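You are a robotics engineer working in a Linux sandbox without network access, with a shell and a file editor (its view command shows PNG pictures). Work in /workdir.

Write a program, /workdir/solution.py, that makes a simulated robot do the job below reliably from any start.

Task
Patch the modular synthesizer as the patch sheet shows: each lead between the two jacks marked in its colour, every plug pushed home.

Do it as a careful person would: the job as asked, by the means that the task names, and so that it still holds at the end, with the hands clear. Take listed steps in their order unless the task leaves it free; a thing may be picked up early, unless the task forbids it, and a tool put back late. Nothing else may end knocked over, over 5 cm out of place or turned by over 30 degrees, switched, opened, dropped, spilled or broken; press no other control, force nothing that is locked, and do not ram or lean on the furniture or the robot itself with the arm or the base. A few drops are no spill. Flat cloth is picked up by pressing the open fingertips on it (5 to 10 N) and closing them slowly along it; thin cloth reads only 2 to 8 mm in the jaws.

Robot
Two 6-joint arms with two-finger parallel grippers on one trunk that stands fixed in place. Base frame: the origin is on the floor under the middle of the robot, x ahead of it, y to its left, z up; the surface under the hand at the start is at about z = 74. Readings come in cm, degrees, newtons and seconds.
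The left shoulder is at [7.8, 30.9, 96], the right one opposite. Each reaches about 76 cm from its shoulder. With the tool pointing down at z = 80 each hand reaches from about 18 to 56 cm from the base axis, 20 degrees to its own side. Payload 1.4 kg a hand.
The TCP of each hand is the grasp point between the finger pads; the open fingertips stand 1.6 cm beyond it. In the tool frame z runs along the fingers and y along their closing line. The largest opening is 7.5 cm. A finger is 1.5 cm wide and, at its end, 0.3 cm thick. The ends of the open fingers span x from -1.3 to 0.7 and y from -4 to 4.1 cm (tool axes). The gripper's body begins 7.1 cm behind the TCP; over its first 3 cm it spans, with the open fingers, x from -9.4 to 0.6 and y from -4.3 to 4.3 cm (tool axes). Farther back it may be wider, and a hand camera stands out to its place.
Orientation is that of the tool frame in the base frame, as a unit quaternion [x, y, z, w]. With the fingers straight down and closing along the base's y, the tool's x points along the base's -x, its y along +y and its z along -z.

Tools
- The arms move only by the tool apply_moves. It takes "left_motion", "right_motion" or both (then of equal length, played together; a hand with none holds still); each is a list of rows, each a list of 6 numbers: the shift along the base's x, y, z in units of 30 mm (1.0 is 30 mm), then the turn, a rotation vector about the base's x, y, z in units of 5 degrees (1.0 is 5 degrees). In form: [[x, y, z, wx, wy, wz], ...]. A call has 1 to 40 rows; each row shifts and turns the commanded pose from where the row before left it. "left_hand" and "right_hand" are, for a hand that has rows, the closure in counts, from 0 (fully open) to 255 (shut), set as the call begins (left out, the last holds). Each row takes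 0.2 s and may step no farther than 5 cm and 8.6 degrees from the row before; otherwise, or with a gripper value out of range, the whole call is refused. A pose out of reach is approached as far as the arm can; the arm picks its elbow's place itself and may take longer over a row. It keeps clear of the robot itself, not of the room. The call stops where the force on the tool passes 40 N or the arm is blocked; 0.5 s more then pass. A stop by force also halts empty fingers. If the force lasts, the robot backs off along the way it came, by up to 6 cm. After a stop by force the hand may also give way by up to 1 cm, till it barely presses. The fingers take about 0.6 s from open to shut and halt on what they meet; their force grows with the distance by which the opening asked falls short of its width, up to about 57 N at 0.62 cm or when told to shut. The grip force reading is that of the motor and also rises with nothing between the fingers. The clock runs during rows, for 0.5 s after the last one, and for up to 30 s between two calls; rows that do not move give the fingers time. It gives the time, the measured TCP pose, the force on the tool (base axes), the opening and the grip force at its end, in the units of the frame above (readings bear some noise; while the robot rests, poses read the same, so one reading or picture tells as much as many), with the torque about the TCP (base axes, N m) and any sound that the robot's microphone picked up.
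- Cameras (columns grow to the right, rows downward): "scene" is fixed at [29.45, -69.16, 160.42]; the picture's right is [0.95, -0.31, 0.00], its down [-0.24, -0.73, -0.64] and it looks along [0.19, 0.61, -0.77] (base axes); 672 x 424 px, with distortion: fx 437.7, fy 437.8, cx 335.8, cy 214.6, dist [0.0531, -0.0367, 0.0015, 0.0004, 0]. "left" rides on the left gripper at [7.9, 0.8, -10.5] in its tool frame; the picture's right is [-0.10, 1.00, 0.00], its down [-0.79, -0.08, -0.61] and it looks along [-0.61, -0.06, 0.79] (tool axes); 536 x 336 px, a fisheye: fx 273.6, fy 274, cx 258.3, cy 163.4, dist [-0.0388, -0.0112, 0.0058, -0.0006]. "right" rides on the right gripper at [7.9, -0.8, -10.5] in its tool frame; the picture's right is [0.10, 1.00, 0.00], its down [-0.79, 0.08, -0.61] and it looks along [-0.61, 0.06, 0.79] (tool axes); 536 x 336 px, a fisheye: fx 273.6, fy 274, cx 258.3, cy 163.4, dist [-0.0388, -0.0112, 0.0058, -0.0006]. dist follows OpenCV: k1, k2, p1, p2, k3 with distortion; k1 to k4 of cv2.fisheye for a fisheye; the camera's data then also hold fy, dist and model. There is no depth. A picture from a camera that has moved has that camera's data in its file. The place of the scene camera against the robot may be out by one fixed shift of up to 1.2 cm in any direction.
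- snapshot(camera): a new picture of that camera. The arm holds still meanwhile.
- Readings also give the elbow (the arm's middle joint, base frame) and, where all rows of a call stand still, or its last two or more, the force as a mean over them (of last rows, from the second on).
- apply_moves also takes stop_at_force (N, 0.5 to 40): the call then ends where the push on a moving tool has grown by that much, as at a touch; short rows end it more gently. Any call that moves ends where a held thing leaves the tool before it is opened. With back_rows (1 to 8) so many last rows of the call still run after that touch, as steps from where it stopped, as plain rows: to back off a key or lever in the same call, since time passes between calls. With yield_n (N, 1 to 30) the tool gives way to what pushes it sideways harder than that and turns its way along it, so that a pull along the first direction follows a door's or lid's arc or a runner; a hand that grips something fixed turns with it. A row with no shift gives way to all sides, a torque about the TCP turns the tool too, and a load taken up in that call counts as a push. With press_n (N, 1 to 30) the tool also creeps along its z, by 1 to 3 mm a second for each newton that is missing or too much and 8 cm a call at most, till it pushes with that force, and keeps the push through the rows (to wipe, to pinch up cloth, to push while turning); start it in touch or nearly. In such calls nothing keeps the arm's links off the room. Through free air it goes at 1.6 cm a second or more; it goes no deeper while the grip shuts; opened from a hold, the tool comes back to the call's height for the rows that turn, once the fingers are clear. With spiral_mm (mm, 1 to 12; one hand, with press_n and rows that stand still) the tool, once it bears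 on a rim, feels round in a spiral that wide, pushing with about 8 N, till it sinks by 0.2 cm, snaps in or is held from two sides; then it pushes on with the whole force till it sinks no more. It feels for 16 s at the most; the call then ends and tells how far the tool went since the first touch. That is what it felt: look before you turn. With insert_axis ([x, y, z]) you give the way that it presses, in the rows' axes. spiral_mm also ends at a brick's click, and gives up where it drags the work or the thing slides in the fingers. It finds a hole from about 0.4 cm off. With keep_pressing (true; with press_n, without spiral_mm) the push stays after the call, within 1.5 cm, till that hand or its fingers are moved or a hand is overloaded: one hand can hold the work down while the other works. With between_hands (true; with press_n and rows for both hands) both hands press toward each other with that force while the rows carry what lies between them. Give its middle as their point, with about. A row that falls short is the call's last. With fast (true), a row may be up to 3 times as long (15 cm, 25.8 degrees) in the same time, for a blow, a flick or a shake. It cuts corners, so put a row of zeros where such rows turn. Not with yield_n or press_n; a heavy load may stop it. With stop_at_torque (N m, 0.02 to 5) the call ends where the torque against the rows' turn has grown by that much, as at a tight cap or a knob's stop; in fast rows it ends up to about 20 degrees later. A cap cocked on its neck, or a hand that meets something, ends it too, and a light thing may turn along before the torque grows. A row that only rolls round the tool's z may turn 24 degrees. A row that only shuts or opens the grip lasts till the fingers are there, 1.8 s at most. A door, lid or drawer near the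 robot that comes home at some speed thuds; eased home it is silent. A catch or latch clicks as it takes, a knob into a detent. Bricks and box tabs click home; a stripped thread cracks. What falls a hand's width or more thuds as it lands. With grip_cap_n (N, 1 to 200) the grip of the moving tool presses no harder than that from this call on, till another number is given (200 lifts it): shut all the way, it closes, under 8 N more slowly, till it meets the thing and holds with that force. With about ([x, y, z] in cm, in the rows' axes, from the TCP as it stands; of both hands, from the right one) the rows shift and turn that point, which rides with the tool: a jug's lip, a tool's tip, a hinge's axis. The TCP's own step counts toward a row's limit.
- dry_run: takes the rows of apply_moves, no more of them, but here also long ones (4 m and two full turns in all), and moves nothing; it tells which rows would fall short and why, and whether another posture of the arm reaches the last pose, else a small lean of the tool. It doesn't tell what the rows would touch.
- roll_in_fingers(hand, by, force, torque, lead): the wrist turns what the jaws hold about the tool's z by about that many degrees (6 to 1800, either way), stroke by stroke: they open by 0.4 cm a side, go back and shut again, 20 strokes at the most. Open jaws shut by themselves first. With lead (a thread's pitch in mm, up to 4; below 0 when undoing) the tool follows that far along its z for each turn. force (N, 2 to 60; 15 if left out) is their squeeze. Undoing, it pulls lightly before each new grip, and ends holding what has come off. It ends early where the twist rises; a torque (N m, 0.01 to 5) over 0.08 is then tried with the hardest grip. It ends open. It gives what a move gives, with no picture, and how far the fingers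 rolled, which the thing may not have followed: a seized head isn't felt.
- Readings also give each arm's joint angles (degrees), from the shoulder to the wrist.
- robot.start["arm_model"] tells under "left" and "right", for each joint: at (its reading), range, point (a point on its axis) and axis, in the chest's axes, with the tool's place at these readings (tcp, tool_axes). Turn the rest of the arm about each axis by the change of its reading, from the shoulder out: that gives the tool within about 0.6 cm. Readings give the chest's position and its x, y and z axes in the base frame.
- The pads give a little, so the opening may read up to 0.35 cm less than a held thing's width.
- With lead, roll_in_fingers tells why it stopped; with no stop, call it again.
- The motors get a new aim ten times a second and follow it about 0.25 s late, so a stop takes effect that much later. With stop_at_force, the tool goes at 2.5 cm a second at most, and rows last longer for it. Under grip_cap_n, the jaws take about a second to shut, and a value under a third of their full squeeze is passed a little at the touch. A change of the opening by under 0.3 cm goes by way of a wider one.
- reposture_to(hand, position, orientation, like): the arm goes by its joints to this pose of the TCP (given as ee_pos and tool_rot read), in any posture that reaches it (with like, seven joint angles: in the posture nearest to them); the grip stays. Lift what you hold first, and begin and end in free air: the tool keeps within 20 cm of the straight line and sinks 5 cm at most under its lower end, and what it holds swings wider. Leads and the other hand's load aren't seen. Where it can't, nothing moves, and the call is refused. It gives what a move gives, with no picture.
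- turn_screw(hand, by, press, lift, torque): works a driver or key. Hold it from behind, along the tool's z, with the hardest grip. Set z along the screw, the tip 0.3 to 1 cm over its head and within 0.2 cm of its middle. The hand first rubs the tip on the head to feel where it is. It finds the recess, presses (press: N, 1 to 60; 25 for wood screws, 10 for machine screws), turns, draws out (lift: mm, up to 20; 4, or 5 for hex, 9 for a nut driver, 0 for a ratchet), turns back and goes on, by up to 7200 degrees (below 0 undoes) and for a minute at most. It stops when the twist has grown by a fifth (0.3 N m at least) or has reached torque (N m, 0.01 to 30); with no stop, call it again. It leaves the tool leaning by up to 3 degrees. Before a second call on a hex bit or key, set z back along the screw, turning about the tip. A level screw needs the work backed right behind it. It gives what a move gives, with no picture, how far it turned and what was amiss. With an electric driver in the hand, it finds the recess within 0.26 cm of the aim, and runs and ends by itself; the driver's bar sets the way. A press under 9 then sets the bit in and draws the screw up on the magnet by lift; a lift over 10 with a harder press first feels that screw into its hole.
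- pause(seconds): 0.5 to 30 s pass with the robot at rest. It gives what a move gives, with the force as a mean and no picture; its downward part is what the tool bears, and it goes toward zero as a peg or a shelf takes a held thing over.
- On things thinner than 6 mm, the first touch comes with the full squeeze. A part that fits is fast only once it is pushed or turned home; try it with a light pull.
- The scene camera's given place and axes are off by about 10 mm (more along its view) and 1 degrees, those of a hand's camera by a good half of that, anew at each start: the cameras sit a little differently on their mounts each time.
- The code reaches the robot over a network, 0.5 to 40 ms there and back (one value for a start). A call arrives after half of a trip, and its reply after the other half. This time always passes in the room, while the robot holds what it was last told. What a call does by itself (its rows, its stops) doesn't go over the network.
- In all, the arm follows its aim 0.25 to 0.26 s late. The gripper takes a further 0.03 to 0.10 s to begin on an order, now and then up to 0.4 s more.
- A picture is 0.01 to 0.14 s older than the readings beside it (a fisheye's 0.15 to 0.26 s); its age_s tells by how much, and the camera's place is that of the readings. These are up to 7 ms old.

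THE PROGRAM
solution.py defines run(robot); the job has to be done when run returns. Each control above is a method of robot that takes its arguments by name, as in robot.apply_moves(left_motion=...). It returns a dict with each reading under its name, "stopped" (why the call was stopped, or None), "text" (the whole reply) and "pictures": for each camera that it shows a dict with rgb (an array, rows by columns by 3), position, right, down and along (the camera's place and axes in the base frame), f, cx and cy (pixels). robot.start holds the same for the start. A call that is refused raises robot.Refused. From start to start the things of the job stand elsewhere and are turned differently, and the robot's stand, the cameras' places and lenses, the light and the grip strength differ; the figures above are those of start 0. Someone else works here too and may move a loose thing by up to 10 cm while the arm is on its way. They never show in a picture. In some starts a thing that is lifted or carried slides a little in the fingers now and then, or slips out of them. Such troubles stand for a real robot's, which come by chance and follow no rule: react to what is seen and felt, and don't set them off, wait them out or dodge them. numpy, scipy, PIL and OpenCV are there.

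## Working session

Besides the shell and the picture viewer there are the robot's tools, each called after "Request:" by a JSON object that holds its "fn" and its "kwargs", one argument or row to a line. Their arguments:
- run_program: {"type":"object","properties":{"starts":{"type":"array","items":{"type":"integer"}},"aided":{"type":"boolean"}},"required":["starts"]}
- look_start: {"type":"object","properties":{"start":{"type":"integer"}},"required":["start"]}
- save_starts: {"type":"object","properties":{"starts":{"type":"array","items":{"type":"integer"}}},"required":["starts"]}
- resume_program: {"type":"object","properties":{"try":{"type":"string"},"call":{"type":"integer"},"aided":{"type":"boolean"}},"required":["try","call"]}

Start 0 reads:
clock: 0.0
left_ee_pos: [28.59, 43.02, 101.86]
left_tool_rot: [-0.004, 1.0, 0.0, -0.001]
left_wrist_force: [0.0, -0.1, -0.2]
left_moment: [0.04, -0.01, -0.01]
left_width: 7.46
left_gripper_force: 0.0
left_joint angles: [-25.9, 6.7, 0.0, 88.7, 84.7, 90.0, -25.3]
left_elbow: [10.6, 32.22, 122.22]
right_ee_pos: [23.53, -48.87, 101.98]
right_tool_rot: [0.005, 1.0, -0.007, 0.002]
right_wrist_force: [-0.4, 0.1, -0.5]
right_moment: [-0.01, 0.02, 0.04]
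right_width: 7.51
right_gripper_force: 0.1
right_joint angles: [-40.5, 3.7, 0.0, 91.7, 83.9, 90.5, -39.9]
right_elbow: [8.71, -32.6, 122.39]
chest position: [-0.0, -0.0, 96.02]
chest axes: [[1.0, -0.0004, 0.0], [0.0004, 1.0, 0.0], [0.0, 0.0, 1.0]]
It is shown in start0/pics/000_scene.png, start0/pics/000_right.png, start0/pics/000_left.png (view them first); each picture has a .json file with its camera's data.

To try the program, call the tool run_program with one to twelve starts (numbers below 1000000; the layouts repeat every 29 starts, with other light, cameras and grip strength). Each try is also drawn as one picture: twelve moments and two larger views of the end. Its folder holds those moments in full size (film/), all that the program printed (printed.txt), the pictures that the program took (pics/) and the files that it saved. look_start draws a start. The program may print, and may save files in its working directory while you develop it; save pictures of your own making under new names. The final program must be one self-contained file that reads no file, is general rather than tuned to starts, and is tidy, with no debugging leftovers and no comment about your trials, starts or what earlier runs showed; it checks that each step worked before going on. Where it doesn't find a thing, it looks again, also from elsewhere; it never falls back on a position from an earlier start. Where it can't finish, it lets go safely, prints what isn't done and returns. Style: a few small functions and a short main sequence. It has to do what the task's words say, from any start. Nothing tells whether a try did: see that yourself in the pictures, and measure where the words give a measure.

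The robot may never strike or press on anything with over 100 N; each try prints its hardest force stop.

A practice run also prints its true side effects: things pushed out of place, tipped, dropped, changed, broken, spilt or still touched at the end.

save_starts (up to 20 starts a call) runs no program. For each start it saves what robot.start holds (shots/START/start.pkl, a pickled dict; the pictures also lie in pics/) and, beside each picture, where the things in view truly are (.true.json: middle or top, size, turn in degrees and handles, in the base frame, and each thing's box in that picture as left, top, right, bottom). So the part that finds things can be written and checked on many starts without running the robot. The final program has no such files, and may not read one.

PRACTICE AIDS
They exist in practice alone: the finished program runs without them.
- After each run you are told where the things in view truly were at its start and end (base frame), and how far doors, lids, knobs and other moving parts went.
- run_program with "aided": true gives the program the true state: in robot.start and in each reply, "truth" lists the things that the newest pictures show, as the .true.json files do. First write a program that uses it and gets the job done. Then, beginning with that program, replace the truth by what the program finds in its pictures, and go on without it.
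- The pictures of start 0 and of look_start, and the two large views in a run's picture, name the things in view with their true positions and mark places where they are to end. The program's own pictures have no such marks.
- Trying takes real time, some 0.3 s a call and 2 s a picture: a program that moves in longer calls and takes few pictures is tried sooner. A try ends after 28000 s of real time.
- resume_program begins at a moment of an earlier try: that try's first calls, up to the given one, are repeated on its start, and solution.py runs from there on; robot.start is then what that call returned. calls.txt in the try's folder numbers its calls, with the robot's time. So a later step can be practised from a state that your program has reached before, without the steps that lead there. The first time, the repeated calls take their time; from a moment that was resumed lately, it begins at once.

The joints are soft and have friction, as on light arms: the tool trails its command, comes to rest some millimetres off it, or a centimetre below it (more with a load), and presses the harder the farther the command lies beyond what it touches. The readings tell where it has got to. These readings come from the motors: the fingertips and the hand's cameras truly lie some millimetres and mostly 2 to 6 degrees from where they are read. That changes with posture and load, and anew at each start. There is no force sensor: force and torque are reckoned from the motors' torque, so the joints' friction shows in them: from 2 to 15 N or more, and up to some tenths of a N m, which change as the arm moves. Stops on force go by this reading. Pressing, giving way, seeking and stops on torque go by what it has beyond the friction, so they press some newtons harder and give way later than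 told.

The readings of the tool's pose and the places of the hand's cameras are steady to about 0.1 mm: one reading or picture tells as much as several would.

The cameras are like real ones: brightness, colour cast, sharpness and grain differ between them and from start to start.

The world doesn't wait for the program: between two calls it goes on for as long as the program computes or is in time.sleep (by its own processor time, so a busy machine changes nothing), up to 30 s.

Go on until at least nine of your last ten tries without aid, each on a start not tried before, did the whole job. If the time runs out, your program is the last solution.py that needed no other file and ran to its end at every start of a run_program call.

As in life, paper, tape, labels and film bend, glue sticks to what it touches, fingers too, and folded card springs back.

```bash
cd /workdir; ls -laR . | head -50; for f in start0/pics/*.json; do echo $f; cat $f; echo; done; nproc; free -g; python3 -c "import cv2, scipy, numpy, sys; print(cv2.__version__, scipy.__version__, numpy.__version__, sys.version)"
```

```text
.:
total 16
drwxr-xr-x  4 agent agent 4096 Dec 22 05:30 .
drwxr-xr-x 22 root  root  4096 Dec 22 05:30 ..
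drwxr-xr-x  2 agent agent 4096 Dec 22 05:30 pics
drwxr-xr-x  3 agent agent 4096 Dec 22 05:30 start0

./pics:
total 8
drwxr-xr-x 2 agent agent 4096 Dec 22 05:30 .
drwxr-xr-x 4 agent agent 4096 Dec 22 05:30 ..

./start0:
total 12
drwxr-xr-x 3 agent agent 4096 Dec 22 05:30 .
drwxr-xr-x 4 agent agent 4096 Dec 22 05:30 ..
drwxr-xr-x 2 agent agent 4096 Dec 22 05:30 pics

./start0/pics:
total 964
drwxr-xr-x 2 agent agent   4096 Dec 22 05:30 .
drwxr-xr-x 3 agent agent   4096 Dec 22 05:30 ..
-rw-r--r-- 1 agent agent    276 Jan  1  1970 000_left.json
-rw-r--r-- 1 agent agent 269769 Jan  1  1970 000_left.png
-rw-r--r-- 1 agent agent    275 Jan  1  1970 000_right.json
-rw-r--r-- 1 agent agent 256999 Jan  1  1970 000_right.png
-rw-r--r-- 1 agent agent    274 Jan  1  1970 000_scene.json
-rw-r--r-- 1 agent agent 437173 Jan  1  1970 000_scene.png
start0/pics/000_left.json
{"position": [20.59, 43.68, 112.35], "right": [0.0884, 0.9961, -0.0016], "down": [0.7892, -0.0691, 0.6103], "along": [0.6078, -0.0552, -0.7922], "f": 273.6, "cx": 258.3, "cy": 163.4, "fy": 274.0, "dist": [-0.0388, -0.0112, 0.0058, -0.0006], "model": "fisheye", "age_s": 0.236}
start0/pics/000_right.json
{"position": [15.56, -49.42, 112.42], "right": [-0.0868, 0.9961, -0.0153], "down": [0.7857, 0.0779, 0.6137], "along": [0.6125, 0.0412, -0.7893], "f": 273.6, "cx": 258.3, "cy": 163.4, "fy": 274.0, "dist": [-0.0388, -0.0112, 0.0058, -0.0006], "model": "fisheye", "age_s": 0.21}
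start0/pics/000_scene.json
{"position": [29.45, -69.16, 160.42], "right": [0.9522, -0.3054, 0.0], "down": [-0.2353, -0.7337, -0.6375], "along": [0.1947, 0.607, -0.7705], "f": 437.7, "cx": 335.8, "cy": 214.6, "fy": 437.8, "dist": [0.0531, -0.0367, 0.0015, 0.0004, 0], "model": "radial", "age_s": 0.062}
2
               total        used        free      shared  buff/cache   available
Mem:               3           0           3           0           0           3
Swap:              0           0           0
4.12.0 1.16.1 2.3.5 3.13.15 (main, Aug  5 2026, 12:25:43) [GCC 15.3.0]
```

View /workdir/start0/pics/000_scene.png

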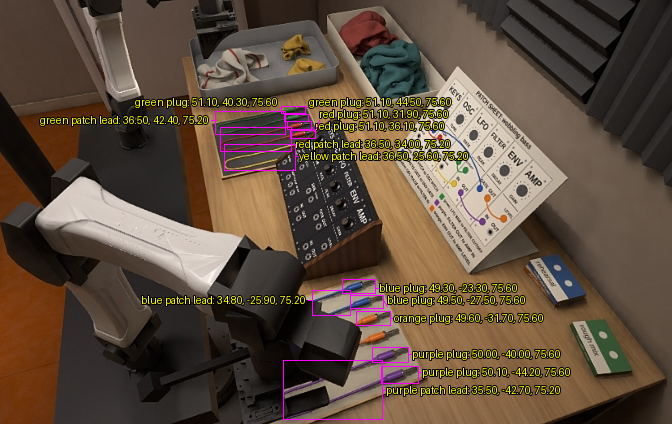

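View /workdir/start0/pics/000_right.png

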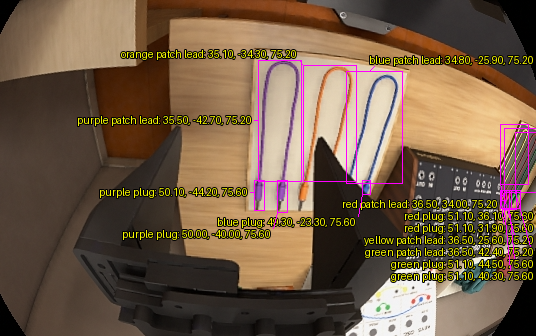

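View /workdir/start0/pics/000_left.png

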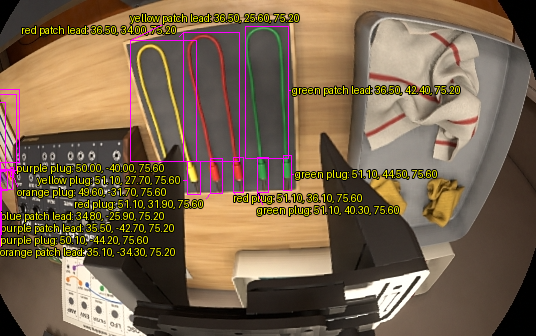

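Request:
{"fn": "save_starts", "kwargs": {
  "starts": [0,1,2,3,4,5,6,7,8,9,10,11,12,13,14,15,16,17,18,19]
}}

```text
shots/0: start.pkl, pics/000_scene.true.json, pics/000_right.true.json, pics/000_left.true.json
shots/1: start.pkl, pics/000_scene.true.json, pics/000_right.true.json, pics/000_left.true.json
shots/2: start.pkl, pics/000_scene.true.json, pics/000_right.true.json, pics/000_left.true.json
shots/3: start.pkl, pics/000_scene.true.json, pics/000_right.true.json, pics/000_left.true.json
shots/4: start.pkl, pics/000_scene.true.json, pics/000_right.true.json, pics/000_left.true.json
shots/5: start.pkl, pics/000_scene.true.json, pics/000_right.true.json, pics/000_left.true.json
shots/6: start.pkl, pics/000_scene.true.json, pics/000_right.true.json, pics/000_left.true.json
shots/7: start.pkl, pics/000_scene.true.json, pics/000_right.true.json, pics/000_left.true.json
shots/8: start.pkl, pics/000_scene.true.json, pics/000_right.true.json, pics/000_left.true.json
shots/9: start.pkl, pics/000_scene.true.json, pics/000_right.true.json, pics/000_left.true.json
shots/10: start.pkl, pics/000_scene.true.json, pics/000_right.true.json, pics/000_left.true.json
shots/11: start.pkl, pics/000_scene.true.json, pics/000_right.true.json, pics/000_left.true.json
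shots/12: start.pkl, pics/000_scene.true.json, pics/000_right.true.json, pics/000_left.true.json
shots/13: start.pkl, pics/000_scene.true.json, pics/000_right.true.json, pics/000_left.true.json
shots/14: start.pkl, pics/000_scene.true.json, pics/000_right.true.json, pics/000_left.true.json
shots/15: start.pkl, pics/000_scene.true.json, pics/000_right.true.json, pics/000_left.true.json
shots/16: start.pkl, pics/000_scene.true.json, pics/000_right.true.json, pics/000_left.true.json
shots/17: start.pkl, pics/000_scene.true.json, pics/000_right.true.json, pics/000_left.true.json
shots/18: start.pkl, pics/000_scene.true.json, pics/000_right.true.json, pics/000_left.true.json
shots/19: start.pkl, pics/000_scene.true.json, pics/000_right.true.json, pics/000_left.true.json
```

Request:
{"fn": "save_starts", "kwargs": {
  "starts": [20,21,22,23,24,25,26,27,28]
}}

```text
shots/20: start.pkl, pics/000_scene.true.json, pics/000_right.true.json, pics/000_left.true.json
shots/21: start.pkl, pics/000_scene.true.json, pics/000_right.true.json, pics/000_left.true.json
shots/22: start.pkl, pics/000_scene.true.json, pics/000_right.true.json, pics/000_left.true.json
shots/23: start.pkl, pics/000_scene.true.json, pics/000_right.true.json, pics/000_left.true.json
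shots/24: start.pkl, pics/000_scene.true.json, pics/000_right.true.json, pics/000_left.true.json
shots/25: start.pkl, pics/000_scene.true.json, pics/000_right.true.json, pics/000_left.true.json
shots/26: start.pkl, pics/000_scene.true.json, pics/000_right.true.json, pics/000_left.true.json
shots/27: start.pkl, pics/000_scene.true.json, pics/000_right.true.json, pics/000_left.true.json
shots/28: start.pkl, pics/000_scene.true.json, pics/000_right.true.json, pics/000_left.true.json
```

```bash
cd /workdir; ls -R shots/0; cat shots/0/pics/000_scene.true.json; echo; python3 -c "
import pickle
s=pickle.load(open('shots/0/start.pkl','rb'))
for k,v in s.items():
    if k=='pictures':
        for c,p in v.items(): print(c,{a:(b if a!='rgb' else b.shape) for a,b in p.items()})
    else: print(k,repr(v))
"
```

```text
shots/0:
pics
start.pkl

shots/0/pics:
000_left.json
000_left.png
000_left.true.json
000_right.json
000_right.png
000_right.true.json
000_scene.json
000_scene.png
000_scene.true.json
{"time_s": 0.0, "things": [{"name": "red patch lead", "centre": [36.5, 34.0, 75.2], "corners": [[27.4, 32.3, 75.1], [47.4, 31.9, 75.6], [47.4, 36.1, 75.6], [27.3, 35.7, 75.1]], "top_z": 75.6, "box": [220, 127, 291, 151]}, {"name": "red plug", "centre": [51.1, 36.1, 75.6], "size": [1.4, 1.4, 7.8], "yaw": -90.0, "tilt": 90, "foot_top_z": [74.9, 76.4], "box": [287, 121, 311, 129]}, {"name": "red plug", "centre": [51.1, 31.9, 75.6], "size": [1.4, 1.4, 7.8], "yaw": -90.0, "tilt": 90, "foot_top_z": [74.9, 76.3], "box": [290, 130, 315, 138]}, {"name": "blue patch lead", "centre": [34.8, -25.9, 75.2], "corners": [[25.8, -27.9, 75.1], [45.8, -27.6, 75.6], [45.6, -23.4, 75.6], [25.5, -24.5, 75.1]], "top_z": 75.6, "box": [312, 290, 350, 315]}, {"name": "blue plug", "centre": [49.3, -23.3, 75.6],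 "size": [1.4, 1.4, 7.8], "yaw": -88.0, "tilt": 90, "foot_top_z": [74.9, 76.4], "box": [342, 279, 375, 293]}, {"name": "blue plug", "centre": [49.5, -27.5, 75.6], "size": [1.4, 1.4, 7.8], "yaw": -88.0, "tilt": 90, "foot_top_z": [74.9, 76.3], "box": [350, 295, 383, 308]}, {"name": "yellow patch lead", "centre": [36.5, 25.6, 75.2], "corners": [[27.0, 24.3, 75.1], [47.4, 23.5, 75.6], [47.4, 27.7, 75.6], [26.9, 27.0, 75.1]], "top_z": 75.6, "box": [224, 144, 295, 170]}, {"name": "yellow plug", "centre": [51.1, 27.7, 75.6], "size": [1.4, 1.4, 7.8], "yaw": -90.0, "tilt": 90, "foot_top_z": [74.9, 76.4]}, {"name": "green patch lead", "centre": [36.5, 42.4, 75.2], "corners": [[27.3, 40.6, 75.1], [47.4, 40.3, 75.6], [47.4, 44.5, 75.6], [26.9, 43.8, 75.1]], "top_z": 75.6, "box": [215, 111, 285, 134]}, {"name": "green plug", "centre": [51.1, 44.5, 75.6], "size": [1.4, 1.4, 7.8], "yaw": -90.0, "tilt": 90, "foot_top_z": [74.9, 76.3], "box": [281, 106, 305, 113]}, {"name": "green plug", "centre": [51.1, 40.3, 75.6], "size": [1.4, 1.4, 7.8], "yaw": -90.0, "tilt": 90, "foot_top_z": [74.9, 76.4], "box": [284, 114, 308, 121]}, {"name": "purple patch lead", "centre": [35.5, -42.7, 75.2], "corners": [[26.0, -44.4, 75.1], [46.4, -44.4, 75.6], [46.3, -40.2, 75.6], [25.8, -41.7, 75.1]], "top_z": 75.6, "box": [283, 360, 382, 419]}, {"name": "purple plug", "centre": [50.0, -40.0, 75.6], "size": [1.4, 1.4, 7.8], "yaw": -88.0, "tilt": 90, "foot_top_z": [74.9, 76.4], "box": [372, 347, 408, 362]}, {"name": "purple plug", "centre": [50.1, -44.2, 75.6], "size": [1.4, 1.4, 7.8], "yaw": -88.0, "tilt": 90, "foot_top_z": [74.9, 76.3], "box": [381, 366, 418, 383]}, {"name": "orange patch lead", "centre": [35.1, -34.3, 75.2], "corners": [[25.6, -36.0, 75.1], [46.1, -36.0, 75.6], [45.9, -31.8, 75.6], [25.5, -33.3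, 75.1]], "top_z": 75.6}, {"name": "orange plug", "centre": [49.6, -31.7, 75.6], "size": [1.4, 1.4, 7.8], "yaw": -88.0, "tilt": 90, "foot_top_z": [74.9, 76.4], "box": [356, 311, 390, 325]}]}
stopped None
text 'clock: 0.0\nleft_ee_pos: [28.59, 43.02, 101.86]\nleft_tool_rot: [-0.004, 1.0, 0.0, -0.001]\nleft_wrist_force: [0.0, -0.1, -0.2]\nleft_moment: [0.04, -0.01, -0.01]\nleft_width: 7.46\nleft_gripper_force: 0.0\nleft_joint angles: [-25.9, 6.7, 0.0, 88.7, 84.7, 90.0, -25.3]\nleft_elbow: [10.6, 32.22, 122.22]\nright_ee_pos: [23.53, -48.87, 101.98]\nright_tool_rot: [0.005, 1.0, -0.007, 0.002]\nright_wrist_force: [-0.4, 0.1, -0.5]\nright_moment: [-0.01, 0.02, 0.04]\nright_width: 7.51\nright_gripper_force: 0.1\nright_joint angles: [-40.5, 3.7, 0.0, 91.7, 83.9, 90.5, -39.9]\nright_elbow: [8.71, -32.6, 122.39]\nchest position: [-0.0, -0.0, 96.02]\nchest axes: [[1.0, -0.0004, 0.0], [0.0004, 1.0, 0.0], [0.0, 0.0, 1.0]]'
clock 0.0
left_ee_pos [28.59, 43.02, 101.86]
left_tool_rot [-0.004, 1.0, 0.0, -0.001]
left_wrist_force [0.0, -0.1, -0.2]
left_moment [0.04, -0.01, -0.01]
left_width 7.46
left_gripper_force 0.0
left_joint angles [-25.9, 6.7, 0.0, 88.7, 84.7, 90.0, -25.3]
left_elbow [10.6, 32.22, 122.22]
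right_ee_pos [23.53, -48.87, 101.98]
right_tool_rot [0.005, 1.0, -0.007, 0.002]
right_wrist_force [-0.4, 0.1, -0.5]
right_moment [-0.01, 0.02, 0.04]
right_width 7.51
right_gripper_force 0.1
right_joint angles [-40.5, 3.7, 0.0, 91.7, 83.9, 90.5, -39.9]
right_elbow [8.71, -32.6, 122.39]
chest position [-0.0, -0.0, 96.02]
chest axes [[1.0, -0.0004, 0.0], [0.0004, 1.0, 0.0], [0.0, 0.0, 1.0]]
scene {'position': array([ 29.45, -69.16, 160.42]), 'right': array([ 0.9522, -0.3054,  0.    ]), 'down': array([-0.2353, -0.7337, -0.6375]), 'along': array([ 0.1947,  0.607 , -0.7705]), 'f': 437.7, 'cx': 335.8, 'cy': 214.6, 'fy': 437.8, 'dist': array([ 0.0531, -0.0367,  0.0015,  0.0004,  0.    ]), 'model': 'radial', 'age_s': 0.062, 'rgb': (424, 672, 3)}
right {'position': array([ 15.56, -49.42, 112.42]), 'right': array([-0.0868,  0.9961, -0.0153]), 'down': array([0.7857, 0.0779, 0.6137]), 'along': array([ 0.6125,  0.0412, -0.7893]), 'f': 273.6, 'cx': 258.3, 'cy': 163.4, 'fy': 274.0, 'dist': array([-0.0388, -0.0112,  0.0058, -0.0006]), 'model': 'fisheye', 'age_s': 0.21, 'rgb': (336, 536, 3)}
left {'position': array([ 20.59,  43.68, 112.35]), 'right': array([ 0.0884,  0.9961, -0.0016]), 'down': array([ 0.7892, -0.0691,  0.6103]), 'along': array([ 0.6078, -0.0552, -0.7922]), 'f': 273.6, 'cx': 258.3, 'cy': 163.4, 'fy': 274.0, 'dist': array([-0.0388, -0.0112,  0.0058, -0.0006]), 'model': 'fisheye', 'age_s': 0.236, 'rgb': (336, 536, 3)}
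arm_model {'left': {'at': [-25.85, 6.67, 0.0, 88.72, 84.72, 90.03, -25.3], 'range': [[-148.0, 173.0], [-88.0, 118.0], [0.0, 0.0], [2.0, 175.0], [-88.0, 88.0], [2.0, 178.0], [-118.0, 118.0]], 'point': [[6.0, 30.0, -4.09], [7.8, 30.87, 0.0], [7.8, 30.87, 0.0], [10.56, 32.21, 26.22], [33.02, 43.09, 29.89], [36.56, 44.81, 22.48], [33.0, 43.08, 18.96]], 'axis': [[0.0, 0.0, -1.0], [-0.4361, 0.8999, 0.0], [0.0, 0.0, 0.0], [-0.4361, 0.8999, 0.0], [-0.4361, 0.8999, 0.0], [0.8999, 0.4361, -0.002], [0.002, 0.0004, 1.0]], 'slides': [False, False, False, False, False, False, False], 'tcp': [28.57, 43.04, 5.87], 'tool_axes': [[-1.0, -0.0096, 0.002], [-0.0096, 1.0, -0.0004], [-0.002, -0.0004, -1.0]]}, 'right': {'at': [-40.49, 3.71, 0.0, 91.68, 83.92, 90.48, -39.9], 'range': [[-148.0, 173.0], [-88.0, 118.0], [0.0, 0.0], [2.0, 175.0], [-88.0, 88.0], [2.0, 178.0], [-118.0, 118.0]], 'point': [[6.0, -30.0, -4.09], [7.52, -31.3, 0.0], [7.52, -31.3, 0.0], [8.82, -32.41, 26.34], [27.8, -48.61, 30.02], [30.87, -51.23, 22.67], [27.88, -48.72, 19.09]], 'axis': [[0.0, 0.0, 1.0], [0.6493, 0.7605, 0.0], [0.0, 0.0, 0.0], [0.6493, 0.7605, 0.0], [0.6493, 0.7605, 0.0], [-0.7605, 0.6493, -0.0121], [0.0038, -0.0142, -0.9999]], 'slides': [False, False, False, False, False, False, False], 'tcp': [23.53, -48.86, 5.97], 'tool_axes': [[-0.9999, 0.0103, -0.0039], [0.0103, 0.9998, -0.0142], [0.0038, -0.0142, -0.9999]]}}
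```

```bash
cd /workdir; mkdir -p tmp; python3 -c "
import cv2,numpy as np
for j in range(5):
    ims=[cv2.imread(f'shots/{i}/pics/000_scene.png') for i in range(6*j,min(29,6*j+6))]
    print([i.shape for i in ims])
    while len(ims)<6: ims.append(ims[0]*0)
    cv2.imwrite(f'tmp/m{j}.png',np.vstack([np.hstack(ims[k:k+2]) for k in (0,2,4)]))
"
```

```text
[(424, 672, 3), (424, 672, 3), (424, 672, 3), (424, 672, 3), (424, 672, 3), (424, 672, 3)]
[(424, 672, 3), (424, 672, 3), (424, 672, 3), (424, 672, 3), (424, 672, 3), (424, 672, 3)]
[(424, 672, 3), (424, 672, 3), (424, 672, 3), (424, 672, 3), (424, 672, 3), (424, 672, 3)]
[(424, 672, 3), (424, 672, 3), (424, 672, 3), (424, 672, 3), (424, 672, 3), (424, 672, 3)]
[(424, 672, 3), (424, 672, 3), (424, 672, 3), (424, 672, 3), (424, 672, 3)]
```

View /workdir/tmp/m0.png

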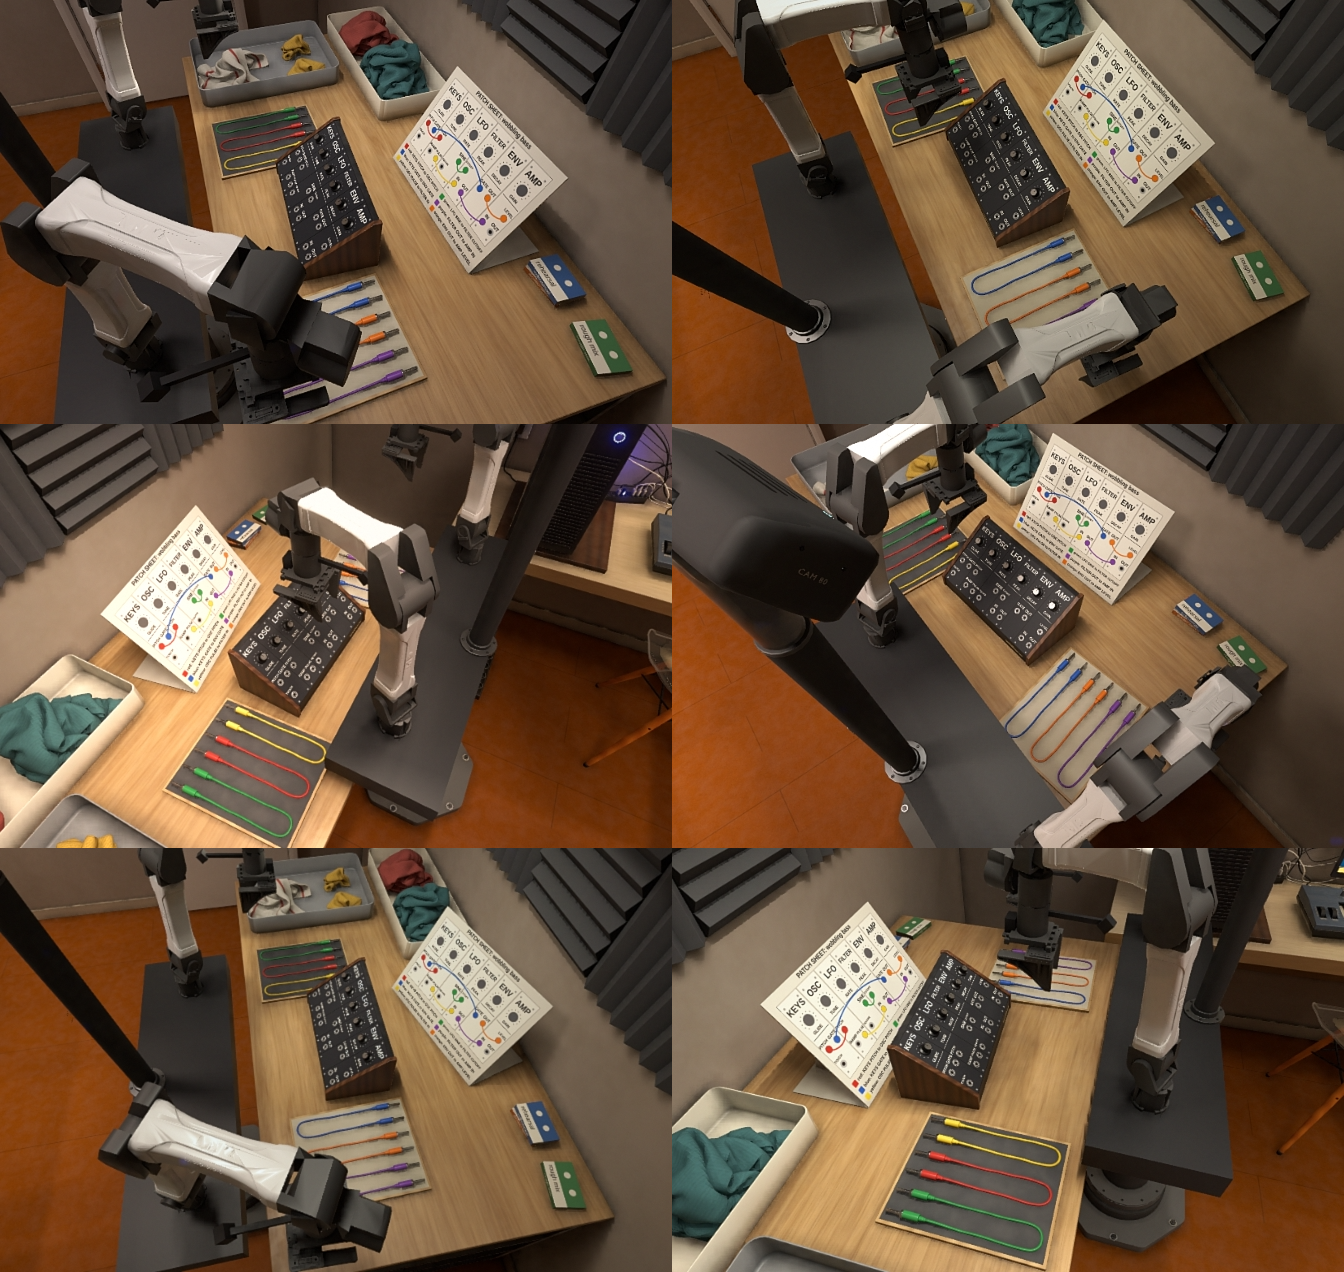

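View /workdir/tmp/m1.png

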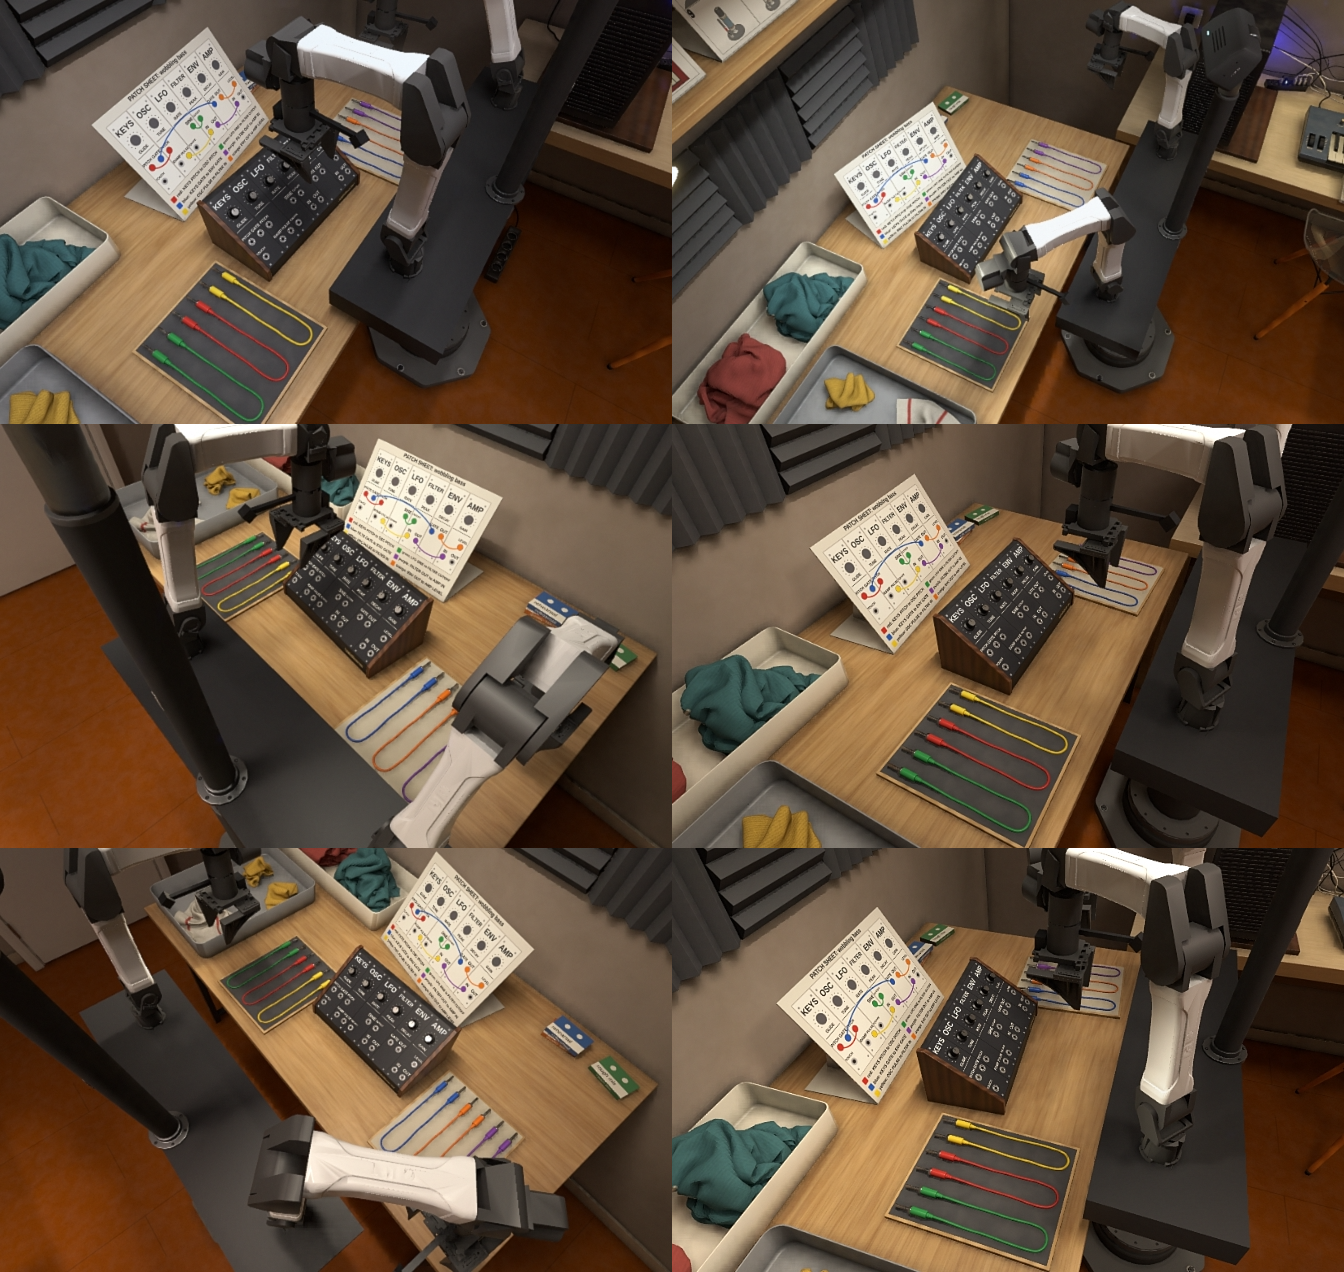

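```bash
cd /workdir; python3 -c "
import json,pickle,numpy as np
for i in range(29):
    T={}
    for c in ('scene','left','right'):
        for t in json.load(open(f'shots/{i}/pics/000_{c}.true.json'))['things']:
            T[(t['name'],tuple(t.get('centre',t.get('top',[]))))]=t
    s=pickle.load(open(f'shots/{i}/start.pkl','rb'))
    print(i,s['left_ee_pos'],s['right_ee_pos'],s['chest position'],s['pictures']['scene']['position'],s['pictures']['left']['rgb'].shape,s['pictures']['left']['f'],s['pictures']['right']['f'])
    print('    ',[ (k[0][:3],k[1],t.get('yaw')) for k,t in sorted(T.items(),key=lambda kt:-kt[0][1][1]) if 'plug' in k[0] and k[0][:3] in ('gre','yel','blu','pur')][::2], {k[0] for k in T if 'plug' not in k[0] and 'lead' not in k[0]})
"
```

```text
0 [28.59, 43.02, 101.86] [23.53, -48.87, 101.98] [-0.0, -0.0, 96.02] [ 29.45 -69.16 160.42] (336, 536, 3) 273.6 273.6
     [('gre', (51.1, 44.5, 75.6), -90.0), ('yel', (51.1, 27.7, 75.6), -90.0), ('blu', (49.5, -27.5, 75.6), -88.0), ('pur', (50.1, -44.2, 75.6), -88.0)] set()
1 [31.88, 28.6, 101.95] [39.72, -29.65, 88.44] [0.0, -0.02, 96.0] [ 21.97 -34.49 173.95] (336, 536, 3) 273.6 273.6
     [('gre', (52.0, 64.5, 75.6), -93.0), ('yel', (51.1, 47.7, 75.6), -93.0), ('blu', (53.0, -3.6, 75.6), -91.0), ('pur', (52.7, -20.4, 75.6), -91.0)] set()
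2 [27.98, 18.26, 101.95] [29.37, -41.71, 101.67] [-0.01, -0.0, 95.99] [-1.1000e-01  7.1120e+01  1.6587e+02] (336, 536, 3) 273.6 273.6
     [('gre', (42.4, 59.5, 75.6), -88.0), ('yel', (43.0, 42.7, 75.6), -88.0), ('blu', (41.1, -9.3, 75.6), -84.0), ('pur', (42.8, -26.1, 75.6), -84.0)] set()
3 [31.86, 40.01, 102.05] [39.73, -30.4, 88.42] [-0.0, 0.02, 96.0] [  0.99 -28.27 174.43] (336, 536, 3) 273.6 273.6
     [('gre', (41.1, 69.5, 75.6), -90.0), ('yel', (41.1, 52.7, 75.6), -90.0), ('blu', (41.9, 0.5, 75.6), -80.0), ('pur', (44.9, -16.1, 75.6), -80.0)] set()
4 [24.9, 47.49, 101.8] [27.55, -44.8, 101.69] [0.01, -0.01, 96.0] [ 33.2  -55.72 170.84] (336, 536, 3) 273.6 273.6
     [('gre', (51.1, 54.5, 75.6), -90.0), ('yel', (51.1, 37.7, 75.6), -90.0), ('blu', (54.6, -13.1, 75.6), -89.0), ('pur', (54.8, -29.9, 75.6), -89.0)] set()
5 [28.9, 17.02, 102.02] [39.82, -30.09, 88.47] [0.01, 0.0, 96.0] [ 17.56  87.56 152.19] (336, 536, 3) 273.6 273.6
     [('gre', (45.2, 59.4, 75.6), -90.0), ('yel', (45.2, 42.6, 75.6), -90.0), ('blu', (47.8, -8.6, 75.6), -88.0), ('pur', (48.3, -25.4, 75.6), -88.0)] set()
6 [27.64, 28.43, 101.91] [39.66, -30.11, 88.38] [0.0, -0.01, 95.98] [ -6.2   76.84 164.52] (336, 536, 3) 273.6 273.6
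     [('gre', (41.1, 69.5, 75.6), -90.0), ('yel', (41.1, 52.7, 75.6), -90.0), ('blu', (44.1, 0.6, 75.6), -89.0), ('pur', (44.4, -16.2, 75.6), -89.0)] set()
7 [20.59, 51.05, 101.73] [30.06, -40.04, 101.82] [0.01, -0.01, 95.98] [ -4.   112.43 230.86] (336, 536, 3) 273.6 273.6
     [('gre', (51.1, 64.5, 75.6), -90.0), ('yel', (51.1, 47.7, 75.6), -90.0), ('blu', (50.2, -3.6, 75.6), -90.0), ('pur', (50.1, -20.4, 75.6), -90.0)] set()
8 [31.37, 23.84, 102.05] [39.69, -30.13, 88.34] [0.01, 0.0, 96.0] [-10.31 -33.8  159.99] (336, 536, 3) 273.6 273.6
     [('gre', (46.1, 64.5, 75.6), -90.0), ('yel', (46.1, 47.7, 75.6), -90.0), ('blu', (45.8, -4.3, 75.6), -92.0), ('pur', (45.3, -21.1, 75.6), -92.0)] set()
9 [28.61, 16.97, 102.02] [28.85, -42.77, 101.67] [0.01, -0.0, 96.0] [ 11.08  85.36 147.52] (336, 536, 3) 273.6 273.6
     [('gre', (50.0, 59.5, 75.6), -89.0), ('yel', (50.3, 42.6, 75.6), -89.0), ('blu', (51.4, -9.9, 75.6), -92.0), ('pur', (50.8, -26.6, 75.6), -92.0)] set()
10 [30.64, 30.21, 101.7] [21.97, -50.51, 102.1] [-0.02, 0.01, 96.02] [  7.13 -45.31 171.73] (336, 536, 3) 273.6 273.6
     [('gre', (54.6, 38.8, 75.6), -89.0), ('yel', (54.9, 22.0, 75.6), -89.0), ('blu', (57.8, -29.2, 75.6), -88.0), ('pur', (58.5, -46.0, 75.6), -88.0)] set()
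11 [25.57, 9.81, 102.02] [29.03, -16.11, 102.07] [0.01, 0.02, 95.98] [ 15.56  78.51 152.36] (336, 536, 3) 273.6 273.6
     [('gre', (46.1, 49.5, 75.6), -90.0), ('yel', (46.1, 32.7, 75.6), -90.0), ('blu', (44.9, -19.1, 75.6), -85.0), ('pur', (46.2, -35.8, 75.6), -85.0)] set()
12 [20.73, 50.96, 101.58] [30.2, -40.11, 101.9] [-0.01, 0.01, 96.0] [ 15.22 -11.06 188.3 ] (336, 536, 3) 273.6 273.6
     [('gre', (51.1, 64.5, 75.6), -90.0), ('yel', (51.1, 47.7, 75.6), -90.0), ('blu', (50.2, -3.8, 75.6), -91.0), ('pur', (49.9, -20.6, 75.6), -91.0)] set()
13 [17.59, 52.9, 101.69] [39.75, -29.8, 88.43] [-0.02, -0.0, 96.0] [  8.05   5.94 188.72] (336, 536, 3) 273.6 273.6
     [('gre', (47.0, 69.5, 75.6), -91.0), ('yel', (46.8, 52.7, 75.6), -91.0), ('blu', (45.9, 0.2, 75.6), -96.0), ('pur', (44.1, -16.5, 75.6), -96.0)] set()
14 [26.95, 45.49, 101.7] [25.73, -46.78, 101.62] [-0.02, -0.0, 96.0] [  6.73 -21.27 183.72] (336, 536, 3) 273.6 273.6
     [('gre', (46.1, 49.5, 75.6), -90.0), ('yel', (46.1, 32.7, 75.6), -90.0), ('blu', (45.9, -17.6, 75.6), -84.0), ('pur', (47.6, -34.4, 75.6), -84.0)] set()
15 [25.74, 9.3, 102.07] [25.96, -47.16, 101.98] [-0.01, -0.0, 95.99] [ -5.83  73.73 145.07] (336, 536, 3) 273.6 273.6
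     [('gre', (46.1, 49.5, 75.6), -90.0), ('yel', (46.1, 32.7, 75.6), -90.0), ('blu', (49.0, -17.7, 75.6), -91.0), ('pur', (48.7, -34.5, 75.6), -91.0)] set()
16 [27.38, 18.95, 101.99] [39.71, -30.03, 88.41] [0.0, -0.01, 96.01] [  6.93  88.58 150.24] (336, 536, 3) 273.6 273.6
     [('gre', (51.1, 64.5, 75.6), -90.0), ('yel', (51.1, 47.7, 75.6), -90.0), ('blu', (49.5, -3.9, 75.6), -85.0), ('pur', (51.0, -20.6, 75.6), -85.0)] set()
17 [31.85, 23.59, 101.95] [28.54, -42.35, 101.31] [-0.01, -0.0, 95.98] [ 15.24  26.09 189.56] (336, 536, 3) 273.6 273.6
     [('gre', (52.2, 59.4, 75.6), -89.0), ('yel', (52.4, 42.6, 75.6), -89.0), ('blu', (49.2, -8.5, 75.6), -89.0), ('pur', (49.4, -25.3, 75.6), -89.0)] set()
18 [30.39, 25.09, 101.95] [39.63, -30.07, 88.4] [0.0, 0.01, 95.99] [-12.12  15.72 218.49] (336, 536, 3) 273.6 273.6
     [('gre', (46.1, 59.5, 75.6), -90.0), ('yel', (46.1, 42.7, 75.6), -90.0), ('blu', (47.8, -9.6, 75.6), -89.0), ('pur', (48.2, -26.4, 75.6), -89.0)] set()
19 [26.93, 45.04, 101.66] [25.77, -47.27, 101.88] [0.01, -0.01, 96.01] [-72.83 -60.77 209.71] (336, 536, 3) 273.6 273.6
     [('gre', (47.2, 49.4, 75.6), -92.0), ('yel', (46.6, 32.7, 75.6), -92.0), ('blu', (48.2, -18.6, 75.6), -87.0), ('pur', (49.0, -35.4, 75.6), -87.0)] set()
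20 [29.4, 26.28, 101.94] [29.92, -40.12, 101.61] [0.0, -0.0, 95.98] [ 11.53 -40.29 175.16] (336, 536, 3) 273.6 273.6
     [('gre', (51.6, 64.4, 75.6), -90.0), ('yel', (51.5, 47.6, 75.6), -90.0), ('blu', (51.1, -3.5, 75.6), -90.0), ('pur', (51.1, -20.3, 75.6), -90.0)] set()
21 [27.53, 18.74, 101.94] [26.33, -6.26, 102.11] [0.0, 0.0, 95.99] [  2.1   85.12 148.08] (336, 536, 3) 273.6 273.6
     [('gre', (45.8, 58.7, 75.6), -89.0), ('yel', (46.0, 41.9, 75.6), -89.0), ('blu', (47.9, -9.8, 75.6), -91.0), ('pur', (47.5, -26.6, 75.6), -91.0)] set()
22 [17.49, 52.86, 101.67] [39.31, -29.8, 88.47] [0.01, -0.02, 96.0] [  7.04 -32.37 172.56] (336, 536, 3) 273.6 273.6
     [('gre', (46.1, 69.5, 75.6), -90.0), ('yel', (46.1, 52.7, 75.6), -90.0), ('blu', (48.9, 1.5, 75.6), -91.0), ('pur', (48.4, -15.3, 75.6), -91.0)] set()
23 [27.63, 28.09, 101.93] [39.73, -29.88, 88.46] [0.02, -0.0, 95.99] [ 17.54 -32.66 174.75] (336, 536, 3) 273.6 273.6
     [('gre', (46.8, 69.5, 75.6), -90.0), ('yel', (46.7, 52.7, 75.6), -90.0), ('blu', (46.1, 1.5, 75.6), -90.0), ('pur', (46.1, -15.3, 75.6), -90.0)] set()
24 [30.27, 25.33, 101.94] [29.13, -41.9, 101.65] [0.01, 0.02, 96.0] [-17.34 -62.25 193.56] (336, 536, 3) 273.6 273.6
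     [('gre', (46.1, 59.5, 75.6), -90.0), ('yel', (46.1, 42.7, 75.6), -90.0), ('blu', (45.5, -8.7, 75.6), -88.0), ('pur', (46.3, -25.5, 75.6), -88.0)] set()
25 [30.0, 15.05, 102.03] [27.35, -44.69, 101.66] [0.01, 0.0, 96.01] [ 12.55  78.12 153.12] (336, 536, 3) 273.6 273.6
     [('gre', (51.1, 54.5, 75.6), -90.0), ('yel', (51.1, 37.7, 75.6), -90.0), ('blu', (51.1, -13.5, 75.6), -90.0), ('pur', (51.1, -30.3, 75.6), -90.0)] set()
26 [28.47, 17.2, 101.96] [27.29, -44.87, 101.9] [-0.01, 0.01, 96.0] [ 32.61 -63.47 164.06] (336, 536, 3) 273.6 273.6
     [('gre', (51.1, 54.5, 75.6), -90.0), ('yel', (51.1, 37.7, 75.6), -90.0), ('blu', (50.5, -14.4, 75.6), -87.0), ('pur', (51.2, -31.2, 75.6), -87.0)] set()
27 [17.88, 52.67, 101.76] [39.79, -30.45, 88.47] [0.0, -0.01, 96.01] [  6.05  93.74 201.21] (336, 536, 3) 273.6 273.6
     [('gre', (46.1, 69.5, 75.6), -90.0), ('yel', (46.1, 52.7, 75.6), -90.0), ('blu', (45.5, 0.2, 75.6), -90.0), ('pur', (45.4, -16.6, 75.6), -90.0)] set()
28 [27.21, 28.86, 101.94] [39.79, -30.22, 88.39] [-0.01, 0.01, 95.99] [  7.63 -29.57 173.54] (336, 536, 3) 273.6 273.6
     [('gre', (47.4, 69.5, 75.6), -95.0), ('yel', (46.1, 52.7, 75.6), -95.0), ('blu', (48.1, 0.8, 75.6), -94.0), ('pur', (47.0, -16.0, 75.6), -94.0)] set()
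```

View /workdir/tmp/m3.png

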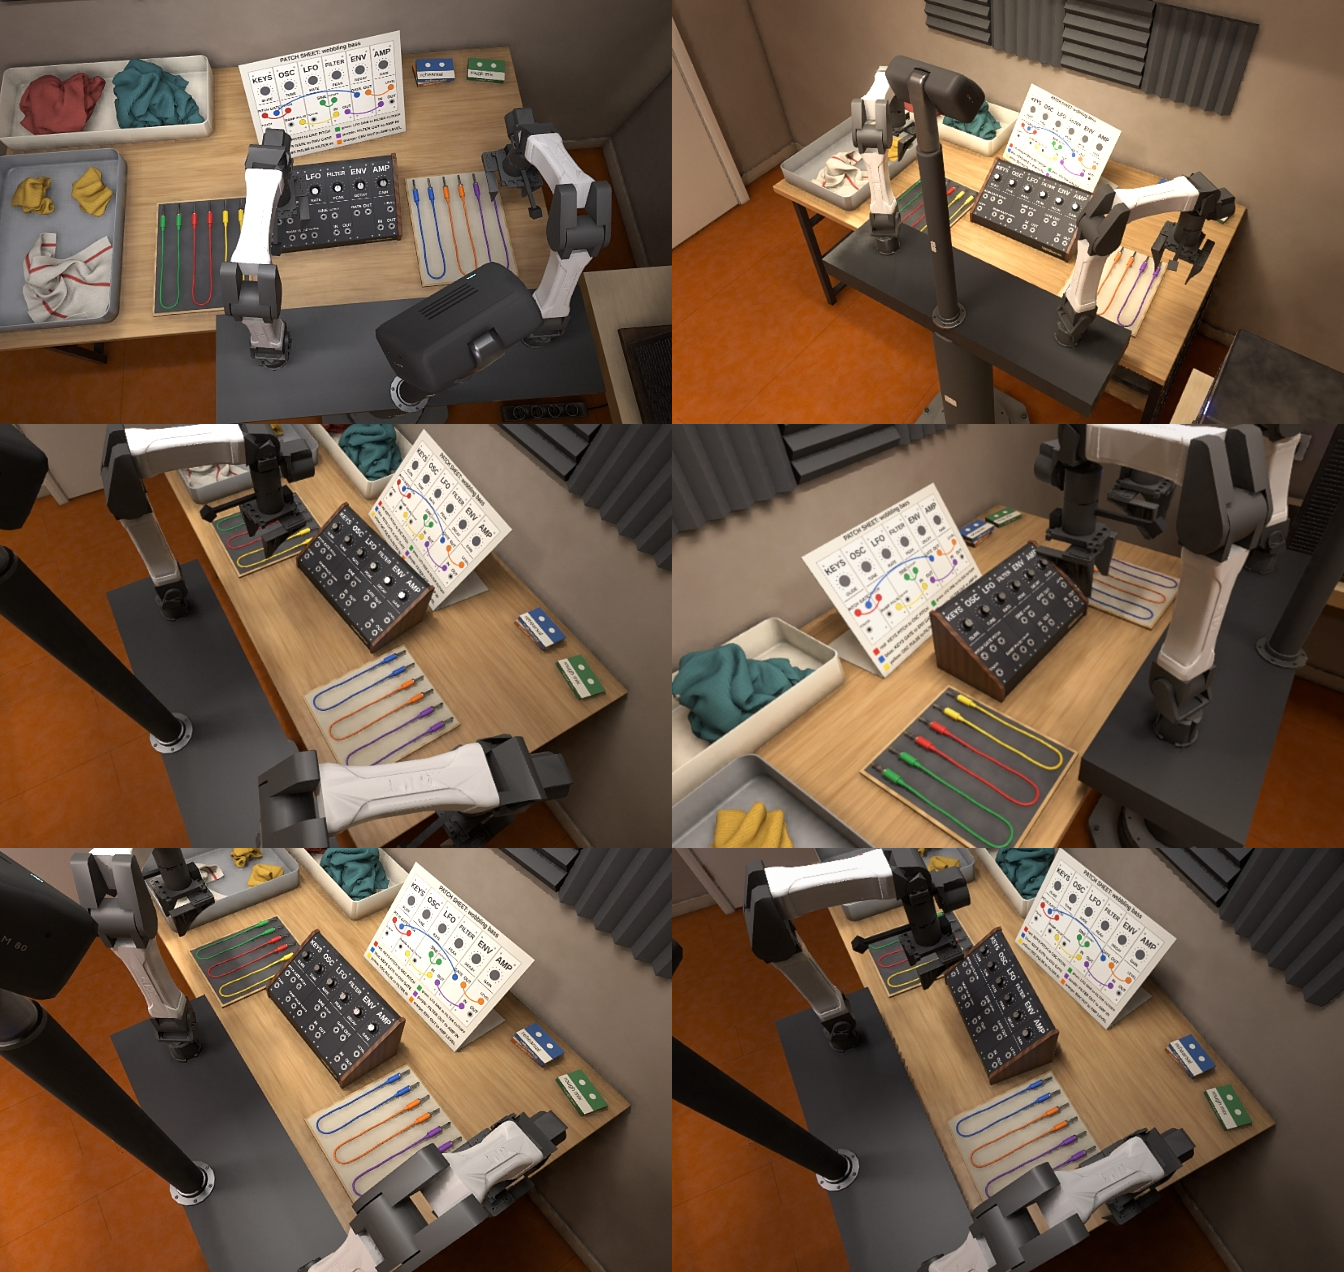

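```bash
cd /workdir
cat > solution.py <<'EOF'
import numpy as np, time, os, pickle
from scipy.spatial.transform import Rotation as Rot

DOWN = np.diag([-1.0, 1.0, -1.0])
def orient(pitch, yaw=0.0):
    return Rot.from_euler('z', yaw, degrees=True).as_matrix() @ Rot.from_euler('y', -pitch, degrees=True).as_matrix() @ DOWN

class Arm:
    def __init__(s, robot, side):
        s.robot, s.side = robot, side
        s.take(robot.start); s.cp, s.cR = s.p.copy(), s.R.copy()
    def take(s, r):
        s.r = r
        s.p = np.array(r[s.side + '_ee_pos']); s.R = Rot.from_quat(r[s.side + '_tool_rot']).as_matrix()
    def go(s, p, R, **kw):
        d = np.array(p) - s.cp; w = Rot.from_matrix(R @ s.cR.T).as_rotvec(degrees=True)
        n = int(max(1, np.ceil(np.linalg.norm(d) / 3), np.ceil(np.linalg.norm(w) / 6)))
        rows = [list(d / n / 3) + list(w / n / 5)] * n
        t = time.time()
        r = s.robot.apply_moves(**{s.side + '_motion': rows}, **kw)
        s.take(r); s.cp, s.cR = np.array(p, float), R
        print('go', s.side, n, 'dt', round(time.time() - t, 2), 'err', np.round(s.p - s.cp, 2), np.round(Rot.from_matrix(s.R @ R.T).as_rotvec(degrees=True), 2), r['stopped'], r[s.side + '_wrist_force'], r[s.side + '_joint angles'], list(r.get('pictures', {})), r['clock'])
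        return r

def run(robot):
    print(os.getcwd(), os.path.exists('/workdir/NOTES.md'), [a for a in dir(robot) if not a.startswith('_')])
    L, R = Arm(robot, 'left'), Arm(robot, 'right')
    log = []
    def snap(c):
        t = time.time(); r = robot.snapshot(camera=c); print('snap', c, round(time.time() - t, 2), r.get('clock')); log.append(r)
        return r
    r = L.go([38, 30, 100], orient(0)); print(r['text'])
    r = snap('left'); print(r['text'], r.keys())
    L.go([38, 5, 100], orient(0)); snap('left')
    L.go([36, 0, 92], orient(0)); snap('left'); snap('scene')
    L.go([40, 0, 103], orient(30)); snap('left')
    L.go([50, 0, 103], orient(30)); snap('left')
    L.go([50, 0, 103], orient(30), left_hand=200); snap('left')
    L.go([50, 0, 103], orient(30), left_hand=255); snap('left')
    L.go([45, 30, 100], orient(20), left_hand=0); snap('left')
    L.go([48, 34, 84], orient(20)); snap('left')
    pickle.dump(log, open('log.pkl', 'wb'))
EOF
```

```text
(no output)
```

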